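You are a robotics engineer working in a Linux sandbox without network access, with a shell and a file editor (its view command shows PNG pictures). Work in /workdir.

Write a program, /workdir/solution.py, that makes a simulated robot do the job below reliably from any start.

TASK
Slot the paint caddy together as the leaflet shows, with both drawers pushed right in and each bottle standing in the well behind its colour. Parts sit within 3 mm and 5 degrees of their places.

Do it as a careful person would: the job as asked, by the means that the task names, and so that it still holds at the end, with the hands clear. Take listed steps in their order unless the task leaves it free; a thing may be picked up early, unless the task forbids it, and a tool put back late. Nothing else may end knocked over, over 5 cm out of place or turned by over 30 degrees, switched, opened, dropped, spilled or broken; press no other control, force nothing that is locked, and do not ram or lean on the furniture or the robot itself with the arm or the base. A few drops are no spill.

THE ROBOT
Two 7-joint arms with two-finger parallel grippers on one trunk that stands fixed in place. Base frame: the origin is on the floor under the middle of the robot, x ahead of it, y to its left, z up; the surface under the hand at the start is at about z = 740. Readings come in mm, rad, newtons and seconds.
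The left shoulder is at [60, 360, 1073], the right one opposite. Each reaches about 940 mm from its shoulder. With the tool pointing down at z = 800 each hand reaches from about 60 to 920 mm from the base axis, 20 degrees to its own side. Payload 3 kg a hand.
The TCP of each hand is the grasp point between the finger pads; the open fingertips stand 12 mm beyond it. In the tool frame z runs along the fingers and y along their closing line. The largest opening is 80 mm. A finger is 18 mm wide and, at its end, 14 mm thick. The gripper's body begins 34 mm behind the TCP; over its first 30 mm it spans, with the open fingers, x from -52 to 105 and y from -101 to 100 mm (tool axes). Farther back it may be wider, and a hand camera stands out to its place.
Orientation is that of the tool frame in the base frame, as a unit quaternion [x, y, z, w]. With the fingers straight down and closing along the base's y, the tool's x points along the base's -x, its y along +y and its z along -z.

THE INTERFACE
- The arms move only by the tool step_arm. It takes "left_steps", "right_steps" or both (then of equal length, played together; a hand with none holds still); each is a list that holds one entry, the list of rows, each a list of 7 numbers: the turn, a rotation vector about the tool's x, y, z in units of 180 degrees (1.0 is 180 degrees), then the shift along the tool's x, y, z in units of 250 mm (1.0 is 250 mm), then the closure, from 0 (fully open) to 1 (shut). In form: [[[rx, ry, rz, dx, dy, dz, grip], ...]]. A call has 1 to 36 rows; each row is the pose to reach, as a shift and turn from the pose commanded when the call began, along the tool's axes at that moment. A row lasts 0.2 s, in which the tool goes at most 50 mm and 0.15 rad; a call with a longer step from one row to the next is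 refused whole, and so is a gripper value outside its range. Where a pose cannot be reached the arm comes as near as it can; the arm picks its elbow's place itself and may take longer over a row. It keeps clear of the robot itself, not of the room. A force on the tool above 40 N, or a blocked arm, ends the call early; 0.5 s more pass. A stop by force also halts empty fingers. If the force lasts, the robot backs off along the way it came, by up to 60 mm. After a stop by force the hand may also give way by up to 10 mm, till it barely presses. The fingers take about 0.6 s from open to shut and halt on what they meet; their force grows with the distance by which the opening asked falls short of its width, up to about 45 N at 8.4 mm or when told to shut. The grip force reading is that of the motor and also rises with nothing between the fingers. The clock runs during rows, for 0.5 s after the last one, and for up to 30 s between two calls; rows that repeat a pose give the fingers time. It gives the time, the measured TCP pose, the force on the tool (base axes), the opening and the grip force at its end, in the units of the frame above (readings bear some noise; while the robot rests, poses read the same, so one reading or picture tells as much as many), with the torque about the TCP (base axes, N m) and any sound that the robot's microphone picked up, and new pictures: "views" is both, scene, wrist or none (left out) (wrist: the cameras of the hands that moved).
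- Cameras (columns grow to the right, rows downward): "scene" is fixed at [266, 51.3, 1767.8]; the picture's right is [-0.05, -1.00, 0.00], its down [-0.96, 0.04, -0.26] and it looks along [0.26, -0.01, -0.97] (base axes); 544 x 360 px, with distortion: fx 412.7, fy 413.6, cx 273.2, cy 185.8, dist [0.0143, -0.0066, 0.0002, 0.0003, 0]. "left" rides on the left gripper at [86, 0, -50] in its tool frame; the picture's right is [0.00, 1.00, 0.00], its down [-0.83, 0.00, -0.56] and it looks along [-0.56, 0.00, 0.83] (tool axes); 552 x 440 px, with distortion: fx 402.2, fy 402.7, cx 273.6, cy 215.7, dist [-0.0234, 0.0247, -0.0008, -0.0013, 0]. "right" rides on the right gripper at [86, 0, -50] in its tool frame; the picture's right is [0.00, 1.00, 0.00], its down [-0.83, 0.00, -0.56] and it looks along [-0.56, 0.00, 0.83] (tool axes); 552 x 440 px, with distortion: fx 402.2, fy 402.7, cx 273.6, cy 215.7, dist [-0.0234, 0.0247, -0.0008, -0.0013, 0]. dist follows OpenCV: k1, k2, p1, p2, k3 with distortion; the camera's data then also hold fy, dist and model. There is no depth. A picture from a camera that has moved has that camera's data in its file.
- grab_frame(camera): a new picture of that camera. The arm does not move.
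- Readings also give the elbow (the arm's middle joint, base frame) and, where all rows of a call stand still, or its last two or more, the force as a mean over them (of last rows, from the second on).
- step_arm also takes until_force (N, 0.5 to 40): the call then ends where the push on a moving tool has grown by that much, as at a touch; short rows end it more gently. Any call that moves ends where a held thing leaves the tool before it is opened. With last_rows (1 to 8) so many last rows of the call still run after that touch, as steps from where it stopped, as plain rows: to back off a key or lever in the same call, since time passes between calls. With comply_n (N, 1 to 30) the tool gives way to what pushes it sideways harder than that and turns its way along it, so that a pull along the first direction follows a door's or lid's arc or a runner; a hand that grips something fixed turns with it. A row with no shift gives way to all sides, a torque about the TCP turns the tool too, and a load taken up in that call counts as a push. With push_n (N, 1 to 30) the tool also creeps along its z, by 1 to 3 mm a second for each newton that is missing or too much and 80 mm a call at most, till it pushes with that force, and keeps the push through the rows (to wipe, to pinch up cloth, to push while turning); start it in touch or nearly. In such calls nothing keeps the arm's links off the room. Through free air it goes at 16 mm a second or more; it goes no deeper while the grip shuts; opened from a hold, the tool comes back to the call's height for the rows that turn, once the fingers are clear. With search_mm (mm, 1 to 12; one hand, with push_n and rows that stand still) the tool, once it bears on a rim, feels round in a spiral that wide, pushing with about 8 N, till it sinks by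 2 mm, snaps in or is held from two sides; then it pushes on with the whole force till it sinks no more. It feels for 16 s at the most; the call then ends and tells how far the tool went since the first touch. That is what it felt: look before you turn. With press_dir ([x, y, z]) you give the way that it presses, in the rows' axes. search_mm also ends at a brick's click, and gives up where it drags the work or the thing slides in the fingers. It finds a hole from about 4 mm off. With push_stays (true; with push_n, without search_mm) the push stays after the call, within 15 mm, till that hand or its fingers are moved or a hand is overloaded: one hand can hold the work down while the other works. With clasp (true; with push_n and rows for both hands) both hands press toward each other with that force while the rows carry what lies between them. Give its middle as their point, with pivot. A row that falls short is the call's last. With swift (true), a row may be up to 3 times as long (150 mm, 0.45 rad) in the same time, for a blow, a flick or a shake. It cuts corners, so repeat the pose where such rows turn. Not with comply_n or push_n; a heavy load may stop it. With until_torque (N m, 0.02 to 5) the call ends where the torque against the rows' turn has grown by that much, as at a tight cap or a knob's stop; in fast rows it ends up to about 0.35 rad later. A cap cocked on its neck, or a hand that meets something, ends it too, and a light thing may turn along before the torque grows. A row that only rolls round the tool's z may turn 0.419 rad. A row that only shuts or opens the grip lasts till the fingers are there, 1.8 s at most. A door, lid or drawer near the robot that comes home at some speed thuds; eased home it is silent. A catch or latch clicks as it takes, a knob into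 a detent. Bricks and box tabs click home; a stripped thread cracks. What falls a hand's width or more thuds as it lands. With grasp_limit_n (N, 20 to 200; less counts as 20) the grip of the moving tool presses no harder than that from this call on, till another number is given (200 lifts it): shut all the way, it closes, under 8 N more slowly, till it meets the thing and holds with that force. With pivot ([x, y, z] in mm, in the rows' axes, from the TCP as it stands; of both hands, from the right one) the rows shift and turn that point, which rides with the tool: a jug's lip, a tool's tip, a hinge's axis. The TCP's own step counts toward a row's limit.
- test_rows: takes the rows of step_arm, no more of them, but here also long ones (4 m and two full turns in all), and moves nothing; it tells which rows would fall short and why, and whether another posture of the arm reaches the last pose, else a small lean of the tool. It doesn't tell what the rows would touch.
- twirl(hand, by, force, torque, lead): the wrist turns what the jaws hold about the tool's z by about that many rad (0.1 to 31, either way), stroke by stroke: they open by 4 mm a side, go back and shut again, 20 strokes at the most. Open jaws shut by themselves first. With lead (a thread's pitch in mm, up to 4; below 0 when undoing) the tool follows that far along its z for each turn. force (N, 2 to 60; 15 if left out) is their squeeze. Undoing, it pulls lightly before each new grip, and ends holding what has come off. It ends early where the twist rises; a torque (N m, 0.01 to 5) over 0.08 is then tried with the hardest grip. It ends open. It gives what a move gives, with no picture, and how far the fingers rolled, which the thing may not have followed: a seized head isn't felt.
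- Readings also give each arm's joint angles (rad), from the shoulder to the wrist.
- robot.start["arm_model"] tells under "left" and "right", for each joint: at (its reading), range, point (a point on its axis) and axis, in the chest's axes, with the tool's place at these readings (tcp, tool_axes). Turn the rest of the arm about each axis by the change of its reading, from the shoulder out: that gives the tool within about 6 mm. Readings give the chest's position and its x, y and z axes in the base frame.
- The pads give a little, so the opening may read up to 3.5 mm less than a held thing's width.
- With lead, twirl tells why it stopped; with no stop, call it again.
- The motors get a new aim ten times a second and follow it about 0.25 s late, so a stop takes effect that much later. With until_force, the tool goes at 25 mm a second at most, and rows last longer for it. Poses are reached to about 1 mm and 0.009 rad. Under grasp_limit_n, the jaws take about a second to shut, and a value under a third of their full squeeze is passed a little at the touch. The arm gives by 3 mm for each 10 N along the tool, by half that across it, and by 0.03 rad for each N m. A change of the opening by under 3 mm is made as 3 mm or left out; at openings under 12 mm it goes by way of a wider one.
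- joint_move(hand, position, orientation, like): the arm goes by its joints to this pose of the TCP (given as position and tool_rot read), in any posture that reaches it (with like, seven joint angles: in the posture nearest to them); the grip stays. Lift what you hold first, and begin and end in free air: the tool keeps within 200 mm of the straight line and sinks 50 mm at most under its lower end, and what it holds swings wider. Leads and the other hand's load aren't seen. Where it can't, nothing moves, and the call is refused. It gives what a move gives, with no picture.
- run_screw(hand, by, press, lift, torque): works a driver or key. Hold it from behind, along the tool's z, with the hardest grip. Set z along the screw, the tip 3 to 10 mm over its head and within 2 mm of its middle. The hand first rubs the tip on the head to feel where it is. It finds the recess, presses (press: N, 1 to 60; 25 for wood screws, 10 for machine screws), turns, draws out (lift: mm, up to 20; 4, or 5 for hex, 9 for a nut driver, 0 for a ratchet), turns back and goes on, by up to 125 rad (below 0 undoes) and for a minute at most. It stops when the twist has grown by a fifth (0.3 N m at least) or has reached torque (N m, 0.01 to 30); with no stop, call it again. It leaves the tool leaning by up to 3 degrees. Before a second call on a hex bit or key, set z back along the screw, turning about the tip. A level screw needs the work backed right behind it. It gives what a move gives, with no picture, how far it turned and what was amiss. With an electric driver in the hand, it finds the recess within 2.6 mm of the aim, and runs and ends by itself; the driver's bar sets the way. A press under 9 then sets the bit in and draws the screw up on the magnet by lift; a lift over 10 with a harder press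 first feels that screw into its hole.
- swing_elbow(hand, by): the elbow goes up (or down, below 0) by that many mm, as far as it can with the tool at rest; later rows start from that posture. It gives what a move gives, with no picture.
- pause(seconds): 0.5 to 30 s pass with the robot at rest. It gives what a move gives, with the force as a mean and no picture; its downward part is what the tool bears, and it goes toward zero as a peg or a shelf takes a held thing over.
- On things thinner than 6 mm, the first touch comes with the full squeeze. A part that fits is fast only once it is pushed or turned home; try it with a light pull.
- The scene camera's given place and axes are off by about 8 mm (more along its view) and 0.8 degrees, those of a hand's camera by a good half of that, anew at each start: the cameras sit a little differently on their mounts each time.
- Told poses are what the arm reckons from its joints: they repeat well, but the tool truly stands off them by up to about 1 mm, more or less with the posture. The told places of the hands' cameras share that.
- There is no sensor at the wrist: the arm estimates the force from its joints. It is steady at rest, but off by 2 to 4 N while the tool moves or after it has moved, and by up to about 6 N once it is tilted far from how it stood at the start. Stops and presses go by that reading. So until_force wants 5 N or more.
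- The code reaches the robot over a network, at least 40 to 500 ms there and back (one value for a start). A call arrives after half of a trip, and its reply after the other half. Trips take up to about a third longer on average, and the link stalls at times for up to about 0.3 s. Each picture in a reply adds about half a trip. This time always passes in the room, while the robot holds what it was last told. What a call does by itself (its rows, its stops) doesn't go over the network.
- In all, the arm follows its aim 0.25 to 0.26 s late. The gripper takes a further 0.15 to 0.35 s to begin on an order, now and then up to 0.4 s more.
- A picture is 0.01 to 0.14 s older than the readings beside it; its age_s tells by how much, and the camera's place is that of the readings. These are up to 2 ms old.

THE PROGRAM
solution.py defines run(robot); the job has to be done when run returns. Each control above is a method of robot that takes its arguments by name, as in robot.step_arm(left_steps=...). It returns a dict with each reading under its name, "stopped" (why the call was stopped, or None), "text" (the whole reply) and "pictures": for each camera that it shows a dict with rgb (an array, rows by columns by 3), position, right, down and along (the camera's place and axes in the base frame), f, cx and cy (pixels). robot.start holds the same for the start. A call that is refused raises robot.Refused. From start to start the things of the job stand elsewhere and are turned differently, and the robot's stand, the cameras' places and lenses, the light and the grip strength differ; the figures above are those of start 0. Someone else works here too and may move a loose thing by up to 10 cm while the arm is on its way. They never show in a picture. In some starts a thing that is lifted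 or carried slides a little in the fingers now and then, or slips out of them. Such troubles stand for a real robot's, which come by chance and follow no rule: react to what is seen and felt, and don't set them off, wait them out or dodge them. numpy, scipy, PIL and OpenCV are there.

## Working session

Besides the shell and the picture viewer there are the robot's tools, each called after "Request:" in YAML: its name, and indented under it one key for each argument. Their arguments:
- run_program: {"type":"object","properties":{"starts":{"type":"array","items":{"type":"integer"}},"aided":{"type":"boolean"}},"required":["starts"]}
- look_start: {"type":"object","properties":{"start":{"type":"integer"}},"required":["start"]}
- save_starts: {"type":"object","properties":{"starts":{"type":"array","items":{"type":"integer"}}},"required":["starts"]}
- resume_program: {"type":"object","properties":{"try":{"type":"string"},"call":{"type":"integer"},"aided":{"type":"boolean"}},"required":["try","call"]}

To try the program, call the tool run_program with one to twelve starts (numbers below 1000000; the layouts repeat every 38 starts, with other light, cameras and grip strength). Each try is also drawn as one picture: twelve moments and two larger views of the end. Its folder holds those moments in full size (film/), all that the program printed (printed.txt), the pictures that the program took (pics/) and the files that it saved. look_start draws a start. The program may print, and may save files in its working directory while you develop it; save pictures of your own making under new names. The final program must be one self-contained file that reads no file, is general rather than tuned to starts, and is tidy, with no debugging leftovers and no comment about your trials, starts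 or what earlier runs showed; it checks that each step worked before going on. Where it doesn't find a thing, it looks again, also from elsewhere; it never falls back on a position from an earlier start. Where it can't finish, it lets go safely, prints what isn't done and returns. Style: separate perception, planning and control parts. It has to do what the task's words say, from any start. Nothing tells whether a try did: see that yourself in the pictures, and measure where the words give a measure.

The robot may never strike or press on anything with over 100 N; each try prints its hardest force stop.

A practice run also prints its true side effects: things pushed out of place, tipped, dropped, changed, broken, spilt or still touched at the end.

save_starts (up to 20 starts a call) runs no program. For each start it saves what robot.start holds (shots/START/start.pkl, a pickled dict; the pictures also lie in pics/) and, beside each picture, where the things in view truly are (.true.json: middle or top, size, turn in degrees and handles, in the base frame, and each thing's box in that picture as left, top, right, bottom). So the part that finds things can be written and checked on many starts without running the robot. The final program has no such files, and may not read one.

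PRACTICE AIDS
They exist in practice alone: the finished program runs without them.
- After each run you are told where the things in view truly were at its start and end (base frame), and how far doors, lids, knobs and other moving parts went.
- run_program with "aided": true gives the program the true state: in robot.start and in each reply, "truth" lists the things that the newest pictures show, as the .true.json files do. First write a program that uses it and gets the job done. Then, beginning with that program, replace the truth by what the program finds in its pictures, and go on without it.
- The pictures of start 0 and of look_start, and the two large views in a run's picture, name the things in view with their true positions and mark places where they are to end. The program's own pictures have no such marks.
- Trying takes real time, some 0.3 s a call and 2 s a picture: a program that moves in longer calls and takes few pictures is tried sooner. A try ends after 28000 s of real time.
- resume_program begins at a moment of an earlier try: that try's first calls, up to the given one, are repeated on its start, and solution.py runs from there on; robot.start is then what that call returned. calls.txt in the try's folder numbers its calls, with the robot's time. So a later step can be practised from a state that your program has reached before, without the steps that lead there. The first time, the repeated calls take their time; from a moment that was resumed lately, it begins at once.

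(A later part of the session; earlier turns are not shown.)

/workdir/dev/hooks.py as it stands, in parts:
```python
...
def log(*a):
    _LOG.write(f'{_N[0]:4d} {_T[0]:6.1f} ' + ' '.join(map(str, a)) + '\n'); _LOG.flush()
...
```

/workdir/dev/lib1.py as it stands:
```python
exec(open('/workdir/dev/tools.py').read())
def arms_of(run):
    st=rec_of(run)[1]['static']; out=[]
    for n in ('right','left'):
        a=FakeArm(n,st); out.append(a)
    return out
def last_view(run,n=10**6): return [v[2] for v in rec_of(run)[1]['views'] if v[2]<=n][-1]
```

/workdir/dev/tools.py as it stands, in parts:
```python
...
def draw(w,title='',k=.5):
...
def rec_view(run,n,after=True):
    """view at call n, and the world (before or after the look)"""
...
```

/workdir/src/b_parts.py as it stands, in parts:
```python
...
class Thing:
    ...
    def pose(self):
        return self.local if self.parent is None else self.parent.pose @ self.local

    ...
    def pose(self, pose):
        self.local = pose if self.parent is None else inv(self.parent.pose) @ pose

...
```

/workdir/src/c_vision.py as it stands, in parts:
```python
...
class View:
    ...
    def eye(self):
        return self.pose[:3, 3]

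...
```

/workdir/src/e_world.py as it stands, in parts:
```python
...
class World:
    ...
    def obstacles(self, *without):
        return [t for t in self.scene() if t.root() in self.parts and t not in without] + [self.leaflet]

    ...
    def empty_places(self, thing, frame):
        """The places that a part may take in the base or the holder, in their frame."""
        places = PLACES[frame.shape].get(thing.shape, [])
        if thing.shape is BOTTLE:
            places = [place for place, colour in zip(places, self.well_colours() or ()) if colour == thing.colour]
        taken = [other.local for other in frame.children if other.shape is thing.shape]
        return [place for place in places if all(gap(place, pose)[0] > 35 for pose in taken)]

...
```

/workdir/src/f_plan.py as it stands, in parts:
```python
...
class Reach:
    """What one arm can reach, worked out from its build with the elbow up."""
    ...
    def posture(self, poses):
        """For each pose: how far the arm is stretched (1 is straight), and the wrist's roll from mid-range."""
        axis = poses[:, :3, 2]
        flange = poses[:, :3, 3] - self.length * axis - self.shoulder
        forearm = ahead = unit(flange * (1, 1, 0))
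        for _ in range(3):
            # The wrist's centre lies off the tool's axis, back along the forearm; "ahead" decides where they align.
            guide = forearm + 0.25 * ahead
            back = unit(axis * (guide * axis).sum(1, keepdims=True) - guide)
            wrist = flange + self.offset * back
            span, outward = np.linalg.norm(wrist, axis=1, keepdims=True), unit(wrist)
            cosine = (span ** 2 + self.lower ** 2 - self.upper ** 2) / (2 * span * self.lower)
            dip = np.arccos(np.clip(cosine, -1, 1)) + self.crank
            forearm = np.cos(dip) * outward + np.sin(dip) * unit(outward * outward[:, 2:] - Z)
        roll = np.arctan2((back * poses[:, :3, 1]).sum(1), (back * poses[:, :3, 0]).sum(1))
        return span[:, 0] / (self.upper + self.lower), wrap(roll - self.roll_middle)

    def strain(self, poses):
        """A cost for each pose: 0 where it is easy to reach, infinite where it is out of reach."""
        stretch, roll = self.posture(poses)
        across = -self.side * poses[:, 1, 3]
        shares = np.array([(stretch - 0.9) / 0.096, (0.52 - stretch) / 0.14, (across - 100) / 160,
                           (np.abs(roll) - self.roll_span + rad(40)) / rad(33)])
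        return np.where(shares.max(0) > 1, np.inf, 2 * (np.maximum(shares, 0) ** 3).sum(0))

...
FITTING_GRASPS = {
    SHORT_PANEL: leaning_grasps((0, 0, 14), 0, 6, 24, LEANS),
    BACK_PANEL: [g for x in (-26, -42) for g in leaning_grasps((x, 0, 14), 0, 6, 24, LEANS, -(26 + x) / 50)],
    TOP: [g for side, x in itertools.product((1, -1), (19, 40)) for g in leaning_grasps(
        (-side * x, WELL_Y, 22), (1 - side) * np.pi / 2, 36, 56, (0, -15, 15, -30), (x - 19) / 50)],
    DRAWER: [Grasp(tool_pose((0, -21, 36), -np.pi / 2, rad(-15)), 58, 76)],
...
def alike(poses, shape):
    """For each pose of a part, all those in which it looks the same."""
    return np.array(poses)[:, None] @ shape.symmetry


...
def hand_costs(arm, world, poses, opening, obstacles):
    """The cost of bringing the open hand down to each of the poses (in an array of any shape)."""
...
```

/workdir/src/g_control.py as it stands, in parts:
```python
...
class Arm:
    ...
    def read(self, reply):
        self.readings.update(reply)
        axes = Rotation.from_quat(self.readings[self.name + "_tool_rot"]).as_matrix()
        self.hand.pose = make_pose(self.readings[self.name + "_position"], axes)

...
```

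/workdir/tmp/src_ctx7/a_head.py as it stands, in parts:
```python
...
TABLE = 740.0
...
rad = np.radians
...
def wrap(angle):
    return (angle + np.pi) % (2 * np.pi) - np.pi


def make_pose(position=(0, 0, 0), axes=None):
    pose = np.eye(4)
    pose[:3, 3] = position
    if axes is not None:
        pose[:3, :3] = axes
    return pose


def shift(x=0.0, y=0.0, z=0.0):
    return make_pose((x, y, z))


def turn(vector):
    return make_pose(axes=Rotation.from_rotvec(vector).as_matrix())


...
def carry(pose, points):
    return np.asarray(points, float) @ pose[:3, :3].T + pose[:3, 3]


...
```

```bash
cd /workdir; ls runs/034_start13; bash dev/lg.sh 034_start13 "" 170 | tail -40; cat dev/lg.sh; cat dev/hooks.py | head -120
```

```text
calls.txt
film
film.png
log.txt
pics
printed.txt
rec.pkl
solution.py
 129 227.8 ===== push
 131 230.4 l LOOK attempt>review>view_front>view_point holder:0.2/0.0 top:0.2/0.0 base:0.2/0.0 drawer:0.3/0.1 red bottle:0.2/0.0 blue bottle:0.3/0.0 
 131 230.4 CONFIRM short True [-0.1 0. -0.22] [ 0.05 -0.07 0.13] [ 1. 32.]
 131 230.4 CONFIRM short True [0.21 0.06 0.07] [0.01 0.03 0.06] [ 1. 34.]
 131 230.4 CONFIRM short True [-0.15 0.08 -0.03] [-0.17 -0.01 0.58] [ 1. 34.]
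 131 230.4 ===== fit_part
 131 230.4 ===== push
 131 230.4 ===== push
 131 230.4 SETBACK attempt>fetch the back is out of reach
 131 230.4 ===== recover
 131 230.4 ===== push
 133 233.0 l LOOK attempt>review>view_front>view_point holder:0.2/0.0 top:0.2/0.0 base:0.3/0.0 drawer:0.2/0.0 red bottle:0.3/0.0 blue bottle:0.3/0.0 
 133 233.0 CONFIRM short True [-0.21 -0.01 -0.21] [-0.01 -0.11 0.06] [ 1. 32.]
 133 233.0 CONFIRM short True [0.07 0.05 0.01] [0.03 0.03 0.08] [ 1. 34.]
 133 233.0 CONFIRM short True [-0.17 0.09 -0.05] [-0.16 -0.04 0.59] [ 1. 34.]
 133 233.0 ===== fit_part
 133 233.0 ===== push
 133 233.0 ===== push
 133 233.0 SETBACK attempt>fetch the back is out of reach
 133 233.0 ===== recover
 133 233.0 ===== push
 135 235.6 l LOOK attempt>review>view_front>view_point holder:0.1/0.0 top:0.0/0.0 base:0.1/0.0 drawer:0.1/0.0 red bottle:0.1/0.0 blue bottle:0.0/0.0 
 135 235.6 CONFIRM short True [-0.21 -0.02 -0.19] [-0.03 -0.15 0.05] [ 1. 32.]
 135 235.6 CONFIRM short True [0.11 0.05 0.03] [ 0.02 -0. 0.08] [ 1. 34.]
 135 235.6 CONFIRM short True [-0.17 0.08 -0.03] [-0.14 -0.06 0.58] [ 1. 34.]
 135 235.6 ===== fit_part
 135 235.6 ===== push
 135 235.6 ===== push
 135 235.6 SETBACK attempt>fetch the back is out of reach
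 135 235.6 ===== recover
 135 235.6 ===== push
 137 238.2 l LOOK attempt>review>view_front>view_point holder:0.0/0.0 top:0.0/0.0 base:0.0/0.0 drawer:0.0/0.0 red bottle:0.0/0.0 blue bottle:0.0/0.0 
 137 238.2 CONFIRM short True [-0.21 -0.02 -0.18] [-0.03 -0.14 0.05] [ 1. 32.]
 137 238.2 CONFIRM short True [0.1 0.05 0.04] [0.04 0.01 0.08] [ 1. 34.]
 137 238.2 CONFIRM short True [-0.17 0.06 -0.03] [-0.16 -0.06 0.6 ] [ 1. 34.]
 137 238.2 ===== fit_part
 137 238.2 ===== push
 137 238.2 ===== push
 137 238.2 SETBACK attempt>fetch the back is out of reach
 137 238.2 ===== recover
#!/bin/bash
# lg.sh run [regex] : short log
grep -E "${2:-LOOK|CONFIRM|SETBACK|====|feel|FRONT|Error}" /workdir/runs/$1*/log.txt | sed -E 's/fit_short_panel>|fit_part>|fetch>|fit_drawer>|fit_bottle>| cpu0\.[0-9]|panel //g; s/stopped in row ([0-9]+).*/STOP\1/; s/  +/ /g' | cut -c1-${3:-200}


# ---- dev hooks ----
import pickle, sys, time, traceback, base64, zlib
np.set_printoptions(precision=2, suppress=True, linewidth=200)
RESUME = None
_LOG = open('log.txt', 'w'); _N = [0]; _T = [0.0]; _VIEWS = []; _JOB = [None]; _TRUTH = []
def log(*a):
    _LOG.write(f'{_N[0]:4d} {_T[0]:6.1f} ' + ' '.join(map(str, a)) + '\n'); _LOG.flush()
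def chain():
    f = sys._getframe(2); out = []
    while f and f.f_code.co_name != 'run':
        n = f.f_code.co_name
        if not n.startswith('_') and n not in ('<lambda>', 'follow', 'command', '<listcomp>', '<genexpr>'): out.append(n)
        f = f.f_back
    return '>'.join(out[::-1][-4:])
class _Proxy:
    def __init__(s, r): s.r = r; s.start = r.start; s.Refused = r.Refused
    def __getattr__(s, name):
        f = getattr(s.r, name)
        def _call(**k):
            rep = f(**k); _N[0] += 1; _T[0] = rep.get('t', _T[0])
            h = k.get('camera') or k.get('hand') or ('left' if 'left_steps' in k else 'right')
            if h == 'scene': h = 'left'
            if name != 'grab_frame':
                rows = len(k[h + '_steps'][0]) if h + '_steps' in k else name
                snd = [v for kk, v in rep.items() if 'sound' in kk and v]
                log(h[0], chain(), rows, np.round(rep[h + '_position'], 1).tolist(), 'F', np.round(rep[h + '_contact_force']).astype(int).tolist(), 'w', rep[h + '_grip_width'], (rep['stopped'] or '')[:40], *snd, 'J', np.round(rep[h + '_joint angles'], 1).tolist())
            extra = [l for l in rep['text'].splitlines() if not l.startswith(('t:', 'left_', 'right_', 'chest', 'truth', 'picture')) and 'force on the tool changed' not in l and 'joints allow' not in l]
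            if name != 'grab_frame' and extra: log('TEXT', ' | '.join(extra)[:400], rep[h + '_joint angles'])
            if 'truth' in rep: _TRUTH.append((_N[0], rep['truth']))
            return rep
        return _call
def _snap(w): return [(k, t.pose.copy()) for k, t in enumerate(w.parts) if t in w.scene()]
_look0 = Arm.look
def _look(a):
    v = _look0(a)
    _VIEWS.append([a.name, f'{_N[0]} {chain()}', _N[0], v.told, v.tool, v.opening, v.focal, v.centre, v.distortion, a.mount.error.copy(), a.mount.cast, _snap(_JOB[0].world), None, _state(_JOB[0])])
    return v
Arm.look = _look
_jl0 = Job.look
def _jl(s, arm, *a, **k):
    before = {t: t.pose for t in s.world.scene()}; loc = arm.held.local if arm.held else None; c0 = time.process_time()
    out = _jl0(s, arm, *a, **k); _VIEWS[-1][12] = _snap(s.world)
    msg = [f'{t.name}:{gap(before[t], t.pose)[0]:.1f}/{np.degrees(gap(before[t], t.pose)[1]):.1f}' if t in before else f'{t.name}:FOUND{t.pose[:2, 3].round()}' for t in out[1]]
    if arm.held and loc is not None:
        d = inv(arm.pose) @ arm.held.pose @ inv(loc); msg.append(f'HELD {arm.held.name} d={arm.held.local[:3, 3] - loc[:3, 3]} r={np.degrees(twist(d))} sup={np.round(family_support(out[0], arm.held, s.world.scene()), 2)}')
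    log(arm.name[0], 'LOOK', chain(), *msg, 'missing ' + str([t.name for t in s.world.missing]) if s.world.missing else '', f'cpu{time.process_time() - c0:.1f}')
    return out
Job.look = _jl
_tr0 = World.track
def _tr(w, view, thing, prior, *a, **k):
    p0 = thing.pose; out = _tr0(w, view, thing, prior, *a, **k)
    if sys._getframe(1).f_code.co_name == 'is_seated':
        d = inv(p0) @ thing.pose; log('CONFIRM', thing.name, out, d[:3, 3], np.degrees(twist(d)), np.round(family_support(view, thing, w.scene()), 2))
    return out
World.track = _tr
_sf0 = World.search_fallen
def _sf(w, views, thing, centre):
    _sf0(w, views, thing, centre); log('SPACE', thing.name, 'MISSING' if thing in w.missing else 'fallen' if thing.fallen else thing.parent and thing.parent.name, thing.pose[:3, 3], 'tilt', np.degrees(np.arccos(np.clip(thing.pose[2, 2],-1,1))).round())
World.search_fallen = _sf
_pk0 = Job.pick
def _pk(s, thing, plan):
    log('PICK', thing.name, '%.1f' % plan.cost, *[f'{L.arm.name[0]} w{L.grasp.width} lean {np.degrees(np.arccos(np.clip(-(L.source @ L.grasp.pose)[2, 2],-1,1))):.0f}>{np.degrees(np.arccos(np.clip(-(L.goal @ L.grasp.pose)[2, 2],-1,1))):.0f} tcp {L.grasp.pose[:3, 3].round()}' for L in plan.legs()]); return _pk0(s, thing, plan)
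Job.pick = _pk
_df0 = drawer_front
def drawer_front(*a):
    out = _df0(*a); log('FRONT', out); return out
_sb0 = Setback.__init__
def _sb(s, *a):
    log('SETBACK', chain(), *a); Exception.__init__(s, *a)
Setback.__init__ = _sb
def _state(j):
    w = j.world; hands = [a.hand for a in j.arms]; allp = w.parts + hands
    idx = lambda t: None if t is None else allp.index(t)
    return dict(parts=[(idx(t.parent), t.local.copy(), [idx(c) for c in t.children]) for t in allp], fallen=[t.fallen for t in allp], missing=[idx(t) for t in w.missing], bare=np.packbits(w.bare), votes=w.dot_votes.copy(),
        leaf=(w.leaflet.pose, w.leaflet.shape.boxes[0][:, 0]), arms=[(a.mount.error.copy(), a.mount.cast, a.aim, a.asked_opening, a.grasp and vars(a.grasp)) for a in j.arms],
        site=w.site, once=set(j.once_done))
def _restore(j, st):
    w = j.world; allp = w.parts + [a.hand for a in j.arms]
    for t, (p, loc, ch) in zip(allp, st['parts']):
        t.parent = None if p is None else allp[p]; t.children = [allp[c] for c in ch]
        if t in w.parts: t.local = loc
    w.missing = [allp[k] for k in st['missing']]; w.bare = np.unpackbits(st['bare'])[:w.bare.size].reshape(w.bare.shape).astype(bool); w.dot_votes = st['votes']
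    w.leaflet.pose = st['leaf'][0]; w.leaflet.shape = leaflet_shape(tuple(st['leaf'][1]))
    for a, (e, c, aim, op, g) in zip(j.arms, st['arms']): a.mount.error, a.mount.cast, a.aim, a.asked_opening, a.grasp = e, c, aim, op, g and Grasp(**g)
    w.site = st.get('site', st['kept'][0] if st.get('kept') else None); j.once_done = st.get('once', {'survey of the table', 'placing of the holder'})
    for t, f in zip(allp, st.get('fallen', [])): t.fallen = f
_STATES = {}
def _mark(name):
    f0 = getattr(Job, name)
    def _f(s, *a, **k):
        _STATES[_N[0]] = _state(s); log('=====', name); return f0(s, *a, **k)
    setattr(Job, name, _f)
for _name in ('fit_part', 'site_base', 'fit_drawer', 'recover', 'inspect', 'bring_holder_near', 'make_room', 'park', 'push'):
    if hasattr(Job, _name): _mark(_name)
_gb0 = Job.get_bearings
def _gb(s):
    if RESUME: return
    _gb0(s)
    for a in s.arms: log('MOUNT', a.name, a.mount.error[:3], np.degrees(a.mount.error[3:]))
    for t in s.world.standing(): log('AT', t.name, t.pose[:3, 3], np.degrees(yaw_of(t.pose)).round(1))
    log('LEAF', s.world.leaflet.pose[:2, 3], s.world.leaflet.shape.boxes[0][:, 0])
Job.get_bearings = _gb
def run(robot):
    p = _Proxy(robot)
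    if RESUME: p.start = {**pickle.loads(zlib.decompress(base64.b64decode(RESUME[2]))), **{k: v for k, v in robot.start.items() if k != 'pictures'}}; Arm.view_of0 = Arm.view_of; Arm.view_of = lambda s, r: Arm.view_of0(s, r) if 'pictures' in r else None
    job = _JOB[0] = Job(p)
    if RESUME: _N[0] = RESUME[0]; _restore(job, pickle.loads(zlib.decompress(base64.b64decode(RESUME[1]))))
    try:
        if 'TEST' in globals(): TEST(job)
        else: job.run()
    except Exception:
        log(traceback.format_exc()); print(traceback.format_exc()[-600:])
    finally:
        for t in job.world.scene(): log('END', t.name, t.parent and t.parent.name, t.pose[:3, 3], np.degrees(yaw_of(t.pose)).round(1))
        pickle.dump(dict(views=_VIEWS, states=_STATES, truth=_TRUTH, static={k: p.start[k] for k in ('arm_model', 'chest position', 'chest axes')}), open('rec.pkl', 'wb'))
```

```bash
cd /workdir; cat dev/tools.py; grep -l "leant" runs/*/log.txt; grep -h "leant" runs/*/log.txt | cut -c1-260 | head -20; grep -n -B14 -A6 "leant" runs/033_start32/log.txt | cut -c1-220
```

```text
import glob,pickle,json,sys,os,time
exec(''.join(open(f).read() for f in sorted(glob.glob('/workdir/src/*.py'))))
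np.set_printoptions(precision=2,suppress=True,linewidth=160)
def toolpose(r,h): return make_pose(r[h+'_position'],Rotation.from_quat(r[h+'_tool_rot']).as_matrix())
def old_views(run,mounts):
    out=[]
    for p in pickle.load(open(f'/workdir/runs/{run}/shots.pkl','rb')):
        h=p['hand']; v=View(p,mounts[h],toolpose(p['reading'],h),p['reading'][h+'_grip_width']); v.hand=h; v.tag=p['tag']; out.append(v)
    return out
def true_things(lst):
    out=[]
    for t in lst:
        n=t['name']; c=t['centre']; y=rad(t['yaw'])
        for key,sh,z in (('caddy base',BASE,740),('caddy top',TOP,740),('drawer',DRAWER,740),('holder',HOLDER,740),('wash',BOTTLE,740),('short',SHORT_PANEL,778),('back panel',BACK_PANEL,778)):
            if key in n: out.append(Thing(n,sh,flat_pose(c[0],c[1],y,z)))
    return out
def overlay(view,things,scene=None,k=2,crop=None):
    im=cv2.resize(view.rgb.astype(np.uint8)[...,::-1],None,fx=k,fy=k,interpolation=cv2.INTER_CUBIC)
    for t in things:
        P,N,f,w,lit=find_edges(view,t,scene or things,1.0)
        if not len(P): continue
        for u,ff,ww,l in zip(view.project(P),f,w,lit):
            col=(0,0,255) if ww<.1 or abs(ff)>1.2 else (0,255,0) if l else (255,255,0)
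            cv2.circle(im,tuple(np.round(((u+.5)*k-.5)*16).astype(int)),16,col,-1,cv2.LINE_AA,4)
    return im[::-1,::-1]
def show(ims,name='a',cols=2):
    ims=list(ims)
    while len(ims)%cols: ims.append(0*ims[0])
    cv2.imwrite(f'/workdir/tmp/{name}.png',np.vstack([np.hstack(ims[i:i+cols]) for i in range(0,len(ims),cols)]))
def desc(t): return '%s %s yaw %.2f tilt %s'%(t.name,t.pose[:3,3],np.degrees(yaw_of(t.pose)),np.degrees(t.pose[:2,2]))

def load_views(run,mounts=None):
    mounts=mounts or {'left':Mount(),'right':Mount()}; out=[]
    for rec in pickle.load(open(f'/workdir/runs/{run}/views.pkl','rb')):
        h,tag,rgb,told,tool,opening,focal,centre,dist=rec[:9]
        if rgb.ndim==1: rgb=cv2.imdecode(rgb,1)
        v=View.__new__(View); v.rgb=rgb.astype(np.float32); v.told,v.tool,v.opening,v.focal,v.centre,v.distortion=told,tool,opening,focal,centre,dist
        v.mount=mounts[h]; v.error=np.zeros(6); v.memo={}; v.hand=h; v.tag=tag; v.extra=rec[9:]; out.append(v)
    return out
def start_truth(i):
    tt={}
    for c in ('scene','left','right'):
        for t in json.load(open(f'/workdir/shots/{i%38}/pics/000_{c}.true.json'))['things']: tt[t['name'],tuple(t['centre'])]=t
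    return list(tt.values())
class FakeArm:
    def __init__(s,name,st):
        s.name=name; s.reach=Reach(st['arm_model'][name],make_pose(st['chest position']))
ST0=pickle.load(open('/workdir/shots/0/start.pkl','rb'))
def true_world(i):
    tt=start_truth(i); w=World(); T=true_things(tt); w.missing=[]
    by=lambda sh:[t for t in T if t.shape is sh]
    ok=len(by(HOLDER))==1 and len(by(BASE))==1 and len(by(TOP))==1 and len(by(DRAWER))==2 and len(by(BOTTLE))==3
    for mine,sh in (([w.holder],HOLDER),([w.base],BASE),([w.top],TOP),(w.drawers,DRAWER)):
        for k,m in enumerate(mine):
            if k<len(by(sh)): m.pose=by(sh)[k].pose
            else: w.missing.append(m)
    for b in w.bottles:
        c=[t for t in by(BOTTLE) if b.colour in t.name]
        if c: b.pose=c[0].pose
        else: w.missing.append(b)
    dx,dy=DXY[i%38]
    lx,lyaw=LEAF[i%38]; w.leaflet.pose=leaflet_pose(lx,10+dy,lyaw); w.leaflet.shape=leaflet_shape((-240,240))
    w.bare=(FLOOR_PLAN[...,0]>max(250+dx,280))&(FLOOR_PLAN[...,0]<lx)&(FLOOR_PLAN[...,1]>-500+dy)&(FLOOR_PLAN[...,1]<390+dy)
    return w,ok
DXY={}
for i in range(38):
    for t in start_truth(i):
        for n,c in (('clamp bar',(680,475)),('pink mould half',(580,510)),('model barrel',(475,-615)),('figurine',(565,-605)),('model altar',(655,-610)),('sealed casting stone tub',(950,355))):
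            if t['name']==n: DXY[i]=(t['centre'][0]-c[0],t['centre'][1]-c[1])
    DXY.setdefault(i,(50,0))

if os.path.exists('/workdir/tmp/leaf.pkl'): LEAF,DXY=pickle.load(open('/workdir/tmp/leaf.pkl','rb'))
def draw(w,title='',k=.5):
    im=np.full((400,560,3),255,np.uint8); px=lambda P:np.c_[280-P[:,1]*k,(1100-P[:,0])*k].round().astype(np.int32)
    im[tuple(px(FLOOR_PLAN[w.bare]).T[::-1].clip(0,[[399],[559]]))]=200
    for s in (1,-1): cv2.circle(im,tuple(px(np.array([[60,360*s,0]]))[0].tolist()),int(800*k),(255,150,0),1)
    for t in w.scene()+[w.leaflet]:
        col={'red':(0,0,255),'green':(0,160,0),'blue':(255,0,0)}.get(t.colour,(0,0,0))
        for b in t.shape.boxes[:1] if t.shape in (BOTTLE,) else t.shape.boxes:
            P=carry(t.pose,corners([b])); P=P[P[:,2]<900] if t is w.leaflet else P
            cv2.polylines(im,[cv2.convexHull(px(P))],True,col,1)
        if t.shape in (BASE,TOP,DRAWER): cv2.circle(im,tuple(px(carry(t.pose,[[0,-38,0]]))[0].tolist()),3,(255,0,255),-1)
    cv2.putText(im,title,(5,20),0,.6,(0,0,0)); return im[30:370,60:500] if not title else cv2.putText(im[30:370,60:500].copy(),title,(5,20),0,.6,(0,0,0))

import functools
@functools.cache
def rec_of(run):
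    run=sorted(glob.glob(f'/workdir/runs/{run}*'))[-1]; return run,pickle.load(open(run+'/rec.pkl','rb'))
def rec_view(run,n,after=True):
    """view at call n, and the world (before or after the look)"""
    path,rec=rec_of(run); r=[v for v in rec['views'] if v[2]==n][0]
    h,tag,_,told,tool,opening,focal,centre,dist,err,cast,s0,s1,st=r
    v=View.__new__(View); pics=[f for f in sorted(glob.glob(f'{path}/pics/*.png'),key=lambda f:int(os.path.basename(f).split('_')[0])) if 'scene' not in f and not os.path.basename(f).startswith('000')]; pics=pics[len(pics)-len(rec['views']):]
    f=pics[[x[2] for x in rec['views']].index(n)]; assert h in f; v.rgb=cv2.imread(f)[...,::-1].astype(np.float32)
    v.told,v.tool,v.opening,v.focal,v.centre,v.distortion=told,tool,opening,focal,centre,dist
    v.mount=Mount(); v.mount.error=err; v.mount.cast=cast; v.error=np.zeros(6); v.memo={}; v.hand=h; v.tag=tag
    w=World(); hands=[Thing('right hand',None),Thing('left hand',None)]; allp=w.parts+hands
    for t,(p,loc,ch) in zip(allp,st['parts']): t.parent=None if p is None else allp[p]; t.children=[allp[c] for c in ch]; t.local=loc
    for t,f in zip(allp,st.get('fallen',[])): t.fallen=f
    w.site=st.get('site'); w.missing=[allp[k] for k in st['missing']]; w.bare=np.unpackbits(st['bare'])[:w.bare.size].reshape(w.bare.shape).astype(bool)
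    w.leaflet.pose=st['leaf'][0]; w.leaflet.shape=leaflet_shape(tuple(st['leaf'][1])); w.dot_votes=st['votes']
    if after and s1:
        for k,p in sorted(s1,key=lambda kp:w.parts[kp[0]].parent is not None): w.parts[k].pose=p
        w.missing=[t for k,t in enumerate(w.parts) if t.parent is None and k not in dict(s1)]
    return v,w
runs/033_start32/log.txt
 255  483.0 TEXT the right forearm leant on something, up to 43 N | hardest press of base, trunk or arm so far: 43 N | stops so far: 1 | stopped in row 6 (right hand): the arm was blocked (forearm on something outside); the commanded pose is now the measured o
8- 242  447.7 r grip>travel>go>move 35 [936.4, -319.8, 879.6] F [0, 4, -2] w 39.9  J [0.1, 1.1, -0.2, 1.0, 1.6, 0.7, 1.3]
9- 243  447.7 r LOOK park>pick>grip>expect blue bottle:1.0/0.0  cpu0.0
10- 244  449.2 r park>pick>grip>move 2 [936.7, -319.7, 864.6] F [0, 4, -1] w 39.9  J [0.1, 1.2, -0.2, 1.0, 1.6, 0.7, 1.3]
11- 245  453.9 r park>pick>grip>feel 20 [936.8, -320.1, 788.3] F [3, 4, 0] w 39.9  J [0.1, 1.4, -0.2, 0.7, 1.6, 0.7, 1.3]
12- 246  453.9 r LOOK fetch>park>pick>grip blue bottle:0.3/0.0  cpu0.0
13- 247  455.8 r pick>grip>close_on>set_opening 2 [936.9, -320.0, 788.4] F [3, 4, 0] w 23.4  J [0.1, 1.4, -0.2, 0.7, 1.6, 0.7, 1.3]
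14- 248  457.1 r fetch>park>pick>move 3 [936.5, -319.3, 800.6] F [1, 4, -1] w 23.4  J [0.1, 1.4, -0.2, 0.8, 1.6, 0.7, 1.3]
15- 249  459.0 r park>pick>lift>move 6 [936.8, -319.7, 905.0] F [-2, 4, -1] w 23.4  J [0.1, 1.1, -0.2, 1.0, 1.6, 0.7, 1.4]
16- 250  467.0 r set_down>travel>go>move 36 [878.2, -343.3, 1089.9] F [-1, 3, -3] w 23.4  J [0.3, 0.6, -0.4, 1.5, 1.1, 0.3, -0.6]
17- 251  474.9 r set_down>travel>go>move 36 [799.0, -375.0, 1091.0] F [-1, 3, -2] w 23.4  J [0.9, 0.6, -1.0, 2.0, -0.1, -0.2, -2.4]
18- 252  477.7 r set_down>travel>go>move 10 [799.4, -374.8, 905.0] F [-1, 3, -2] w 23.4  J [0.8, 1.0, -0.9, 1.9, 0.1, -0.4, -2.4]
19- 253  477.7 r LOOK fetch>park>put_down>set_down HELD blue bottle d=[ 0.03  0.08 -0.05] r=[ 0.07 -0.23  0.13] sup=[ 1. 30.]  cpu0.0
20- 254  481.1 r park>put_down>set_down>move 12 [799.3, -374.6, 803.6] F [-2, 3, -1] w 23.4  J [0.7, 1.3, -0.8, 1.8, 0.2, -0.5, -2.3]
21- 255  483.0 r park>put_down>set_down>feel 6 [800.5, -374.1, 792.0] F [-2, 3, -1] w 23.4 stopped in row 6 (right hand): the arm w J [0.7, 1.3, -0.8, 1.8, 0.2, -0.5, -2.3]
22: 255  483.0 TEXT the right forearm leant on something, up to 43 N | hardest press of base, trunk or arm so far: 43 N | stops so far: 1 | stopped in row 6 (right hand): the arm was blocked (forearm on something outside
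23- 256  484.5 r put_down>set_down>let_go>set_opening 2 [800.4, -374.2, 792.0] F [-2, 3, -1] w 36.4  J [0.7, 1.3, -0.8, 1.8, 0.2, -0.5, -2.3]
24- 256  484.5 TEXT hardest press of base, trunk or arm so far: 43 N | stops so far: 1 [0.714, 1.293, -0.817, 1.789, 0.185, -0.497, -2.272]
25- 257  486.2 r put_down>set_down>lift>move 5 [800.2, -374.1, 881.1] F [0, 3, -2] w 36.4  J [0.8, 1.1, -0.9, 1.9, 0.1, -0.4, -2.3]
26- 257  486.2 TEXT hardest press of base, trunk or arm so far: 43 N | stops so far: 1 [0.752, 1.065, -0.867, 1.918, 0.059, -0.449, -2.299]
27- 258  486.2 r LOOK fetch>park>put_down>set_down blue bottle:FOUND[ 801. -375.]  cpu0.1
28- 258  486.2 ===== push
```

```bash
cd /workdir; bash dev/lg.sh 034_start13 "AT|LEAF|====|PICK|SETBACK" 170 | head -40
```

```text
 36 65.5 AT holder [711.77 263.39 739.02] -106.2
 36 65.5 AT top [ 755.63 -120.81 740.89] -83.8
 36 65.5 AT base [687.14 65.14 739.71] -167.0
 36 65.5 AT drawer [ 526.55 -239.25 740.3 ] 36.6
 36 65.5 AT drawer [ 619.8 -104.02 740.2 ] 17.7
 36 65.5 AT red bottle [474.12 19.3 740.15] 3.3
 36 65.5 AT green bottle [569.96 117.14 740.08] 0.4
 36 65.5 AT blue bottle [521.72 -67.43 740.05] -1.7
 36 65.5 LEAF [827.67 33. ] [-217. 217.]
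 36 65.5 ===== bring_holder_near
 36 65.5 ===== push
 36 65.5 ===== fit_part
 36 65.5 ===== push
 36 65.5 PICK short 0.3 l w6 lean 0>0 tcp [ 0. 0. 14.]
 62 109.1 ===== site_base
 62 109.1 ===== push
 62 109.1 ===== park
 62 109.1 PICK green bottle 1.4 l w24 lean 0>0 tcp [ 0. 0. 49.]
 78 141.6 ===== push
 89 162.0 ===== make_room
 89 162.0 ===== fit_part
 89 162.0 ===== push
 89 162.0 PICK short 0.8 l w6 lean 0>0 tcp [ 0. 0. 14.]
 105 189.9 ===== fit_part
 105 189.9 ===== push
 105 189.9 PICK short 1.0 l w6 lean 0>0 tcp [ 0. 0. 14.]
 122 217.9 ===== fit_part
 122 217.9 ===== push
 122 217.9 ===== push
 122 217.9 SETBACK attempt>fetch the back is out of reach
 122 217.9 ===== recover
 122 217.9 ===== push
 125 222.7 ===== fit_part
 125 222.7 ===== push
 125 222.7 ===== push
 125 222.7 SETBACK attempt>fetch the back is out of reach
 125 222.7 ===== recover
 125 222.7 ===== push
 127 225.3 ===== fit_part
 127 225.3 ===== push
```

```bash
cd /workdir; ls runs/033_start32 runs/033_start32/film; tail -n +250 runs/033_start32/calls.txt | head -8 | cut -c1-250; python - <<'E'
import pickle,numpy as np
st=pickle.load(open('shots/0/start.pkl','rb'))
m=st['arm_model']['right']
for k in m: print(k,np.round(np.array(m[k]),3).tolist())
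E
cat runs/033_start32/printed.txt
```

```text
runs/033_start32:
calls.txt
film
film.png
log.txt
pics
printed.txt
rec.pkl
solution.py

runs/033_start32/film:
00_0s.png
01_28s.png
02_64s.png
03_88s.png
04_111s.png
05_142s.png
06_193s.png
07_239s.png
08_300s.png
09_373s.png
10_496s.png
11_596s.png
250 467.0 s step_arm
251 474.9 s step_arm
252 477.7 s step_arm
253 477.9 s grab_frame
254 481.1 s step_arm
255 483.0 s step_arm
256 484.5 s step_arm
257 486.2 s step_arm
at [0.268, -0.156, 0.102, 2.37, 0.021, 0.927, 0.359]
range [[-2.862, 2.862], [-1.728, 1.728], [-2.862, 2.862], [0.105, 3.037], [-2.862, 2.862], [-0.576, 3.124], [-3.648, 2.077]]
point [[60.0, -360.0, 0.0], [60.0, -360.0, 0.0], [12.8, -373.0, 312.2], [88.8, -343.4, 324.9], [422.2, -217.1, 160.2], [422.2, -217.1, 160.2], [504.6, -186.3, 53.2]]
axis [[0.0, 0.0, 1.0], [-0.265, 0.964, 0.0], [-0.149, -0.041, 0.988], [-0.361, 0.932, -0.016], [0.749, 0.28, -0.601], [-0.349, 0.937, 0.001], [-0.001, 0.001, -1.0]]
The caddy is put together.Traceback (most recent call last):
    return bound(*args, **kwds)
numpy._core._exceptions._UFuncOutputCastingError: Cannot cast ufunc 'multiply' output from dtype('float64') to dtype('bool') with casting rule 'same_kind'

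During handling of the above exception, another exception occurred:

Traceback (most recent call last):
  File "<stdin>", line 4, in <module>
numpy._core._exceptions._UFuncOutputCastingError: Cannot cast ufunc 'multiply' output from dtype('float64') to dtype('bool') with casting rule 'same_kind'
```

View /workdir/runs/033_start32/film.png

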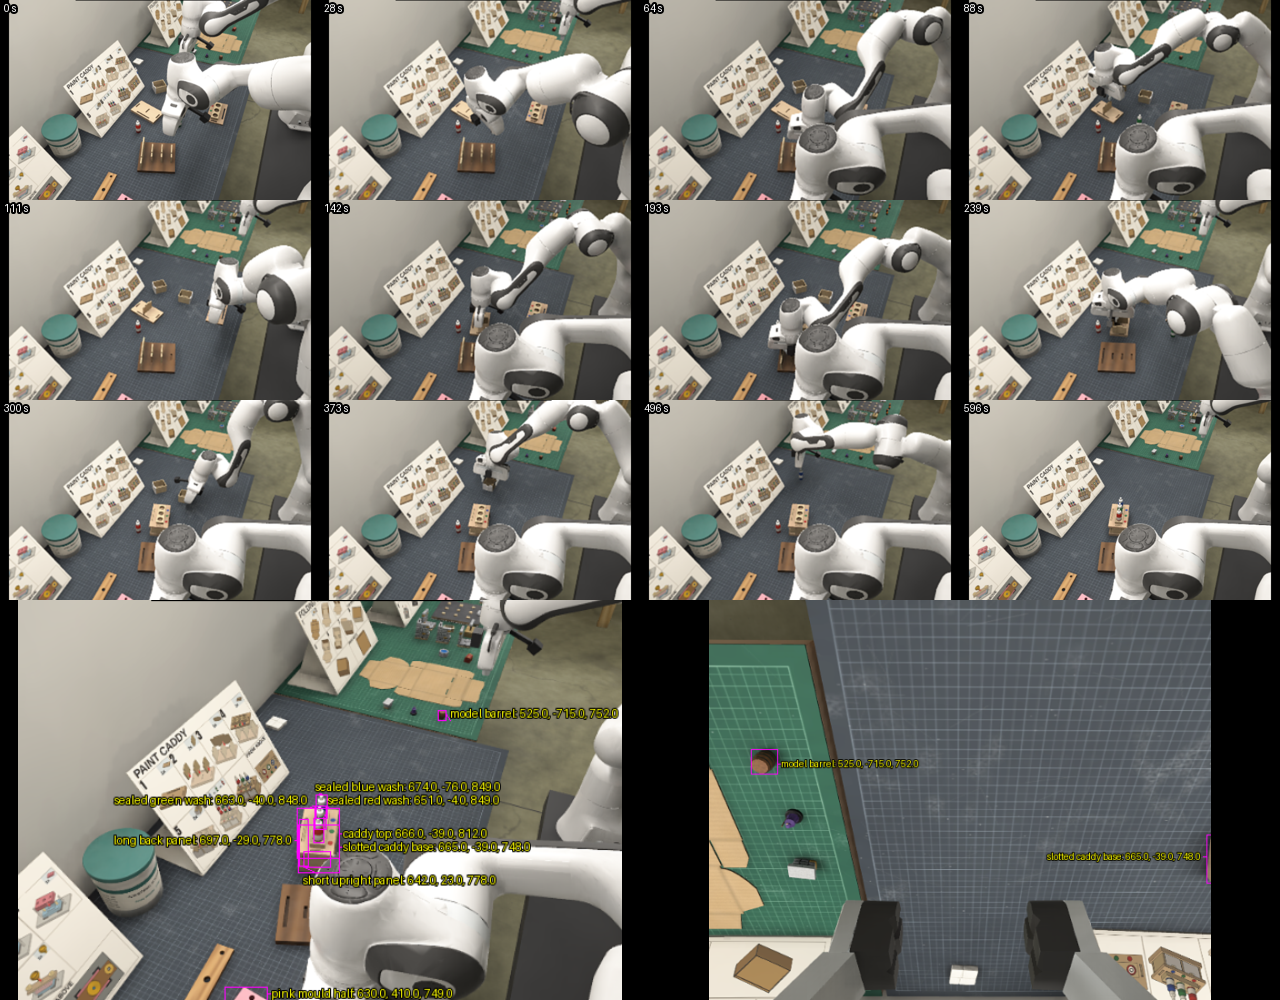

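```bash
cd /workdir; cat > dev/e30.py <<'E'
exec(open('/workdir/dev/lib1.py').read())
import re
def fk(model,q,chest):
    P=np.array(model['point']);A=np.array(model['axis']);T=np.eye(4);out=[]
    for p,a,d in zip(P,A,np.array(q)-model['at']):
        out.append(carry(T,p)); T=T@shift(*p)@turn(a*d)@shift(*-p)
    tool=shift(*chest)@T@make_pose(model['tcp'],np.transpose(model['tool_axes']))
    return np.array(out)+chest,tool
if __name__=='__main__':
  rows=[]
  for run in sorted(glob.glob('runs/03[2-9]*')+glob.glob('runs/0[4-9]*')):
    if not os.path.exists(run+'/rec.pkl'): continue
    st=pickle.load(open(run+'/rec.pkl','rb'))['static']; R={n[0]:Reach(st['arm_model'][n],make_pose(st['chest position'])) for n in ('left','right')}
    for l in open(run+'/log.txt'):
        m=re.match(r'\s*(\d+)\s+\S+ ([lr]) (\S+) .* J (\[.*\])',l)
        if m:
            q=eval(m[4]); P,tool=fk(st['arm_model']['left' if m[2]=='l' else 'right'],q,np.array(st['chest position']))
            rows.append((P[5,2],P[3,2],run[5:],m[1],m[3],q,np.degrees(np.arccos(np.clip(-tool[2,2],-1,1))).round(),tool[:3,3].round(),tool[:3,2].round(2),tool[:3,0].round(2)))
  rows.sort(key=lambda r:r[0])
  for r in rows[:25]: print('%.0f %.0f'%r[:2],*r[2:])
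E
python dev/e30.py
```

```text
837 1102 033_start32 254 park>put_down>set_down>move [0.7, 1.3, -0.8, 1.8, 0.2, -0.5, -2.3] 59.0 [ 792. -385.  780.] [ 0.8  -0.31 -0.51] [ 0.48 -0.16  0.86]
837 1102 033_start32 255 park>put_down>set_down>feel [0.7, 1.3, -0.8, 1.8, 0.2, -0.5, -2.3] 59.0 [ 792. -385.  780.] [ 0.8  -0.31 -0.51] [ 0.48 -0.16  0.86]
837 1102 033_start32 256 put_down>set_down>let_go>set_opening [0.7, 1.3, -0.8, 1.8, 0.2, -0.5, -2.3] 59.0 [ 792. -385.  780.] [ 0.8  -0.31 -0.51] [ 0.48 -0.16  0.86]
866 1049 032_start6 121 fit_part>fetch>push>feel [-0.0, 1.4, 0.3, 0.9, -0.6, 0.5, -2.7] 23.0 [ 878. -219.  708.] [ 0.4   0.02 -0.92] [0.92 0.03 0.4 ]
892 1047 033_start32 248 fetch>park>pick>move [0.1, 1.4, -0.2, 0.8, 1.6, 0.7, 1.3] 57.0 [ 918. -299.  757.] [ 0.59  0.59 -0.55] [0.4  0.37 0.83]
906 1235 034_start10 237 attempt>fit_drawer>push_home>feel [0.5, 0.8, -0.2, 2.0, -0.7, -0.1, -2.2] 25.0 [ 649. -114.  741.] [ 0.41  0.08 -0.91] [0.9  0.14 0.42]
918 1111 032_start2 251 fetch>pick>grip>feel [0.3, 1.2, 0.1, 1.1, -0.3, 0.4, 0.3] 26.0 [838.  58. 769.] [ 0.43 -0.12 -0.9 ] [-0.87  0.24 -0.44]
918 1111 032_start2 253 pick>grip>close_on>set_opening [0.3, 1.2, 0.1, 1.1, -0.3, 0.4, 0.3] 26.0 [838.  58. 769.] [ 0.43 -0.12 -0.9 ] [-0.87  0.24 -0.44]
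918 1111 032_start2 254 fit_part>fetch>pick>move [0.3, 1.2, 0.1, 1.1, -0.3, 0.4, 0.3] 26.0 [838.  58. 769.] [ 0.43 -0.12 -0.9 ] [-0.87  0.24 -0.44]
922 1210 033_start32 260 grip>travel>go>raise_elbow [0.5, 0.9, -0.4, 1.8, 0.6, -0.5, -3.1] 61.0 [ 815. -338.  899.] [ 0.84 -0.24 -0.48] [ 0.45 -0.17  0.87]
923 1145 032_start6 122 fit_part>fetch>push>feel [-0.1, 1.1, 0.2, 1.3, -0.7, 0.3, -2.5] 29.0 [ 866. -299.  776.] [ 0.49 -0.04 -0.87] [ 0.87 -0.06  0.49]
923 1145 032_start6 123 fit_part>fetch>push>move [-0.1, 1.1, 0.2, 1.3, -0.7, 0.3, -2.5] 29.0 [ 866. -299.  776.] [ 0.49 -0.04 -0.87] [ 0.87 -0.06  0.49]
924 1112 032_start6 130 fetch>pick>grip>feel [0.0, 1.2, 0.2, 1.1, -0.2, 1.0, -1.4] 8.0 [ 779. -264.  707.] [-0.14  0.01 -0.99] [ 0.04 -1.   -0.01]
924 1112 032_start6 132 pick>grip>close_on>set_opening [0.0, 1.2, 0.2, 1.1, -0.2, 1.0, -1.4] 8.0 [ 779. -264.  707.] [-0.14  0.01 -0.99] [ 0.04 -1.   -0.01]
924 1046 032_start6 253 fetch>pick>grip>feel [0.3, 1.4, 0.1, 0.7, -0.2, 0.5, 0.2] 31.0 [890.  63. 793.] [ 0.5  -0.15 -0.85] [-0.83  0.19 -0.52]
924 1046 032_start6 255 pick>grip>close_on>set_opening [0.3, 1.4, 0.1, 0.7, -0.2, 0.5, 0.2] 31.0 [890.  63. 793.] [ 0.5  -0.15 -0.85] [-0.83  0.19 -0.52]
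924 1046 032_start6 256 fit_part>fetch>pick>move [0.3, 1.4, 0.1, 0.7, -0.2, 0.5, 0.2] 31.0 [890.  63. 793.] [ 0.5  -0.15 -0.85] [-0.83  0.19 -0.52]
928 1047 033_start32 245 park>pick>grip>feel [0.1, 1.4, -0.2, 0.7, 1.6, 0.7, 1.3] 61.0 [ 943. -287.  811.] [ 0.63  0.6  -0.49] [0.31 0.38 0.87]
928 1047 033_start32 247 pick>grip>close_on>set_opening [0.1, 1.4, -0.2, 0.7, 1.6, 0.7, 1.3] 61.0 [ 943. -287.  811.] [ 0.63  0.6  -0.49] [0.31 0.38 0.87]
928 1047 032_start1 249 fetch>pick>grip>feel [0.2, 1.4, 0.2, 0.7, -0.3, 0.5, -3.0] 32.0 [ 907. -108.  799.] [ 0.51  0.15 -0.85] [0.82 0.22 0.53]
928 1047 032_start1 251 pick>grip>close_on>set_opening [0.2, 1.4, 0.2, 0.7, -0.3, 0.5, -3.0] 32.0 [ 907. -108.  799.] [ 0.51  0.15 -0.85] [0.82 0.22 0.53]
929 1235 034_start10 203 attempt>fit_drawer>push_home>feel [0.6, 0.8, -0.2, 1.9, -0.7, -0.0, -2.2] 27.0 [660. -49. 765.] [ 0.45  0.08 -0.89] [0.86 0.23 0.45]
929 1235 034_start11 197 fetch>pick>grip>feel [-0.3, 0.8, 0.2, 1.9, -0.4, 0.3, -3.0] 10.0 [ 702. -406.  740.] [ 0.17 -0.   -0.98] [0.98 0.06 0.17]
929 1235 034_start11 199 pick>grip>close_on>set_opening [-0.3, 0.8, 0.2, 1.9, -0.4, 0.3, -3.0] 10.0 [ 702. -406.  740.] [ 0.17 -0.   -0.98] [0.98 0.06 0.17]
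932 1146 032_start2 213 fetch>pick>grip>feel [0.2, 1.1, 0.3, 1.3, -0.5, 0.6, -2.7] 12.0 [760. -42. 747.] [ 0.2   0.06 -0.98] [0.94 0.25 0.21]
```

```bash
cd /workdir; python - <<'E'
import re
p='src/f_plan.py'; s=open(p).read()
s=s.replace('''        """For each pose: how far the arm is stretched (1 is straight), and the wrist's roll from mid-range."""''','''        """For each pose: how far the arm is stretched (1 is straight), the wrist's roll from mid-range, its height."""''')
s=s.replace('''        return span[:, 0] / (self.upper + self.lower), wrap(roll - self.roll_middle)
''','''        return span[:, 0] / (self.upper + self.lower), wrap(roll - self.roll_middle), self.shoulder[2] + wrist[:, 2]
''')
s=s.replace('''        stretch, roll = self.posture(poses)
''','''        stretch, roll, height = self.posture(poses)
''')
s=s.replace('''                           (np.abs(roll) - self.roll_span + rad(40)) / rad(33)])''','''                           (np.abs(roll) - self.roll_span + rad(40)) / rad(33), (TABLE + 150 - height) / 48])''')
open(p,'w').write(s)
E
cat > dev/e31.py <<'E'
exec(open('/workdir/dev/lib1.py').read())
run='034_start13'; v,w=rec_view(run,last_view(run,122)); arms=arms_of(run)
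cv2.imwrite('tmp/a.png',cv2.resize(draw(w),None,fx=2,fy=2))
t=w.back_panel; obs=w.obstacles(t)
src=alike([t.pose],t.shape)[0]; goals=alike(w.base.pose@np.array(w.empty_places(t,w.base)),t.shape)[0]
for arm in arms:
  for g in FITTING_GRASPS[t.shape]:
    print(arm.name,g.pose[:3,3].round(),np.degrees(np.arcsin(g.pose[0,2])).round(),hand_costs(arm,w,src@g.pose,g.opening,obs),arm.reach.strain(src@g.pose),hand_costs(arm,w,goals@g.pose,g.opening,obs))
E
python dev/e31.py
```

```text
right [-26.   0.  14.] 0.0 [inf inf inf inf] [inf inf inf inf] [ inf 0.02  inf  inf]
right [-26.   0.  16.] -15.0 [inf inf inf inf] [inf inf inf inf] [ inf 0.14  inf  inf]
right [-26.   0.  16.] 15.0 [inf inf inf inf] [inf inf inf inf] [ inf 0.06  inf  inf]
right [-26.   0.  17.] -30.0 [inf inf inf inf] [inf inf inf inf] [ inf 0.82  inf  inf]
right [-26.   0.  17.] 30.0 [inf inf inf inf] [inf inf inf inf] [ inf 0.37  inf  inf]
right [-26.   0.  18.] -42.0 [inf inf inf inf] [inf inf inf inf] [inf inf inf inf]
right [-26.   0.  18.] 42.0 [inf inf inf inf] [inf inf inf inf] [inf inf inf inf]
right [-42.   0.  14.] 0.0 [inf inf inf inf] [inf inf inf inf] [ inf 0.07  inf  inf]
right [-42.   0.  16.] -15.0 [inf inf inf inf] [inf inf inf inf] [ inf 0.12  inf  inf]
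right [-42.   0.  16.] 15.0 [inf inf inf inf] [inf inf inf inf] [ inf 0.23  inf  inf]
right [-42.   0.  17.] -30.0 [inf inf inf inf] [inf inf inf inf] [ inf 0.54  inf  inf]
right [-42.   0.  17.] 30.0 [inf inf inf inf] [inf inf inf inf] [inf inf inf inf]
right [-42.   0.  18.] -42.0 [inf inf inf inf] [inf inf inf inf] [inf inf inf inf]
right [-42.   0.  18.] 42.0 [inf inf inf inf] [inf inf inf inf] [inf inf inf inf]
left [-26.   0.  14.] 0.0 [inf inf inf inf] [0.   0.01  inf  inf] [0.02 0.7   inf  inf]
left [-26.   0.  16.] -15.0 [inf inf inf inf] [ 0.  0. inf inf] [0.14 0.15  inf  inf]
left [-26.   0.  16.] 15.0 [inf inf inf inf] [0.   0.44  inf  inf] [0.06  inf  inf  inf]
left [-26.   0.  17.] -30.0 [inf inf inf inf] [ 0.  0. inf inf] [0.41 0.41  inf  inf]
left [-26.   0.  17.] 30.0 [inf inf inf inf] [0.06 1.79  inf  inf] [0.35  inf  inf  inf]
left [-26.   0.  18.] -42.0 [inf inf inf inf] [0.   0.06  inf  inf] [inf inf inf inf]
left [-26.   0.  18.] 42.0 [inf inf inf inf] [0.31  inf  inf  inf] [inf inf inf inf]
left [-42.   0.  14.] 0.0 [inf inf inf inf] [0.   0.02  inf  inf] [0.07 0.89  inf  inf]
left [-42.   0.  16.] -15.0 [inf inf inf inf] [ 0.  0. inf inf] [0.12 0.12  inf  inf]
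left [-42.   0.  16.] 15.0 [inf inf inf inf] [0.   0.52  inf  inf] [0.23  inf  inf  inf]
left [-42.   0.  17.] -30.0 [inf inf inf inf] [ 0.  0. inf inf] [0.43 0.43  inf  inf]
left [-42.   0.  17.] 30.0 [0.34 2.27  inf  inf] [0.11 1.95  inf  inf] [inf inf inf inf]
left [-42.   0.  18.] -42.0 [inf inf inf inf] [0.   0.04  inf  inf] [inf inf inf inf]
left [-42.   0.  18.] 42.0 [0.46  inf  inf  inf] [0.46  inf  inf  inf] [inf inf inf inf]
```

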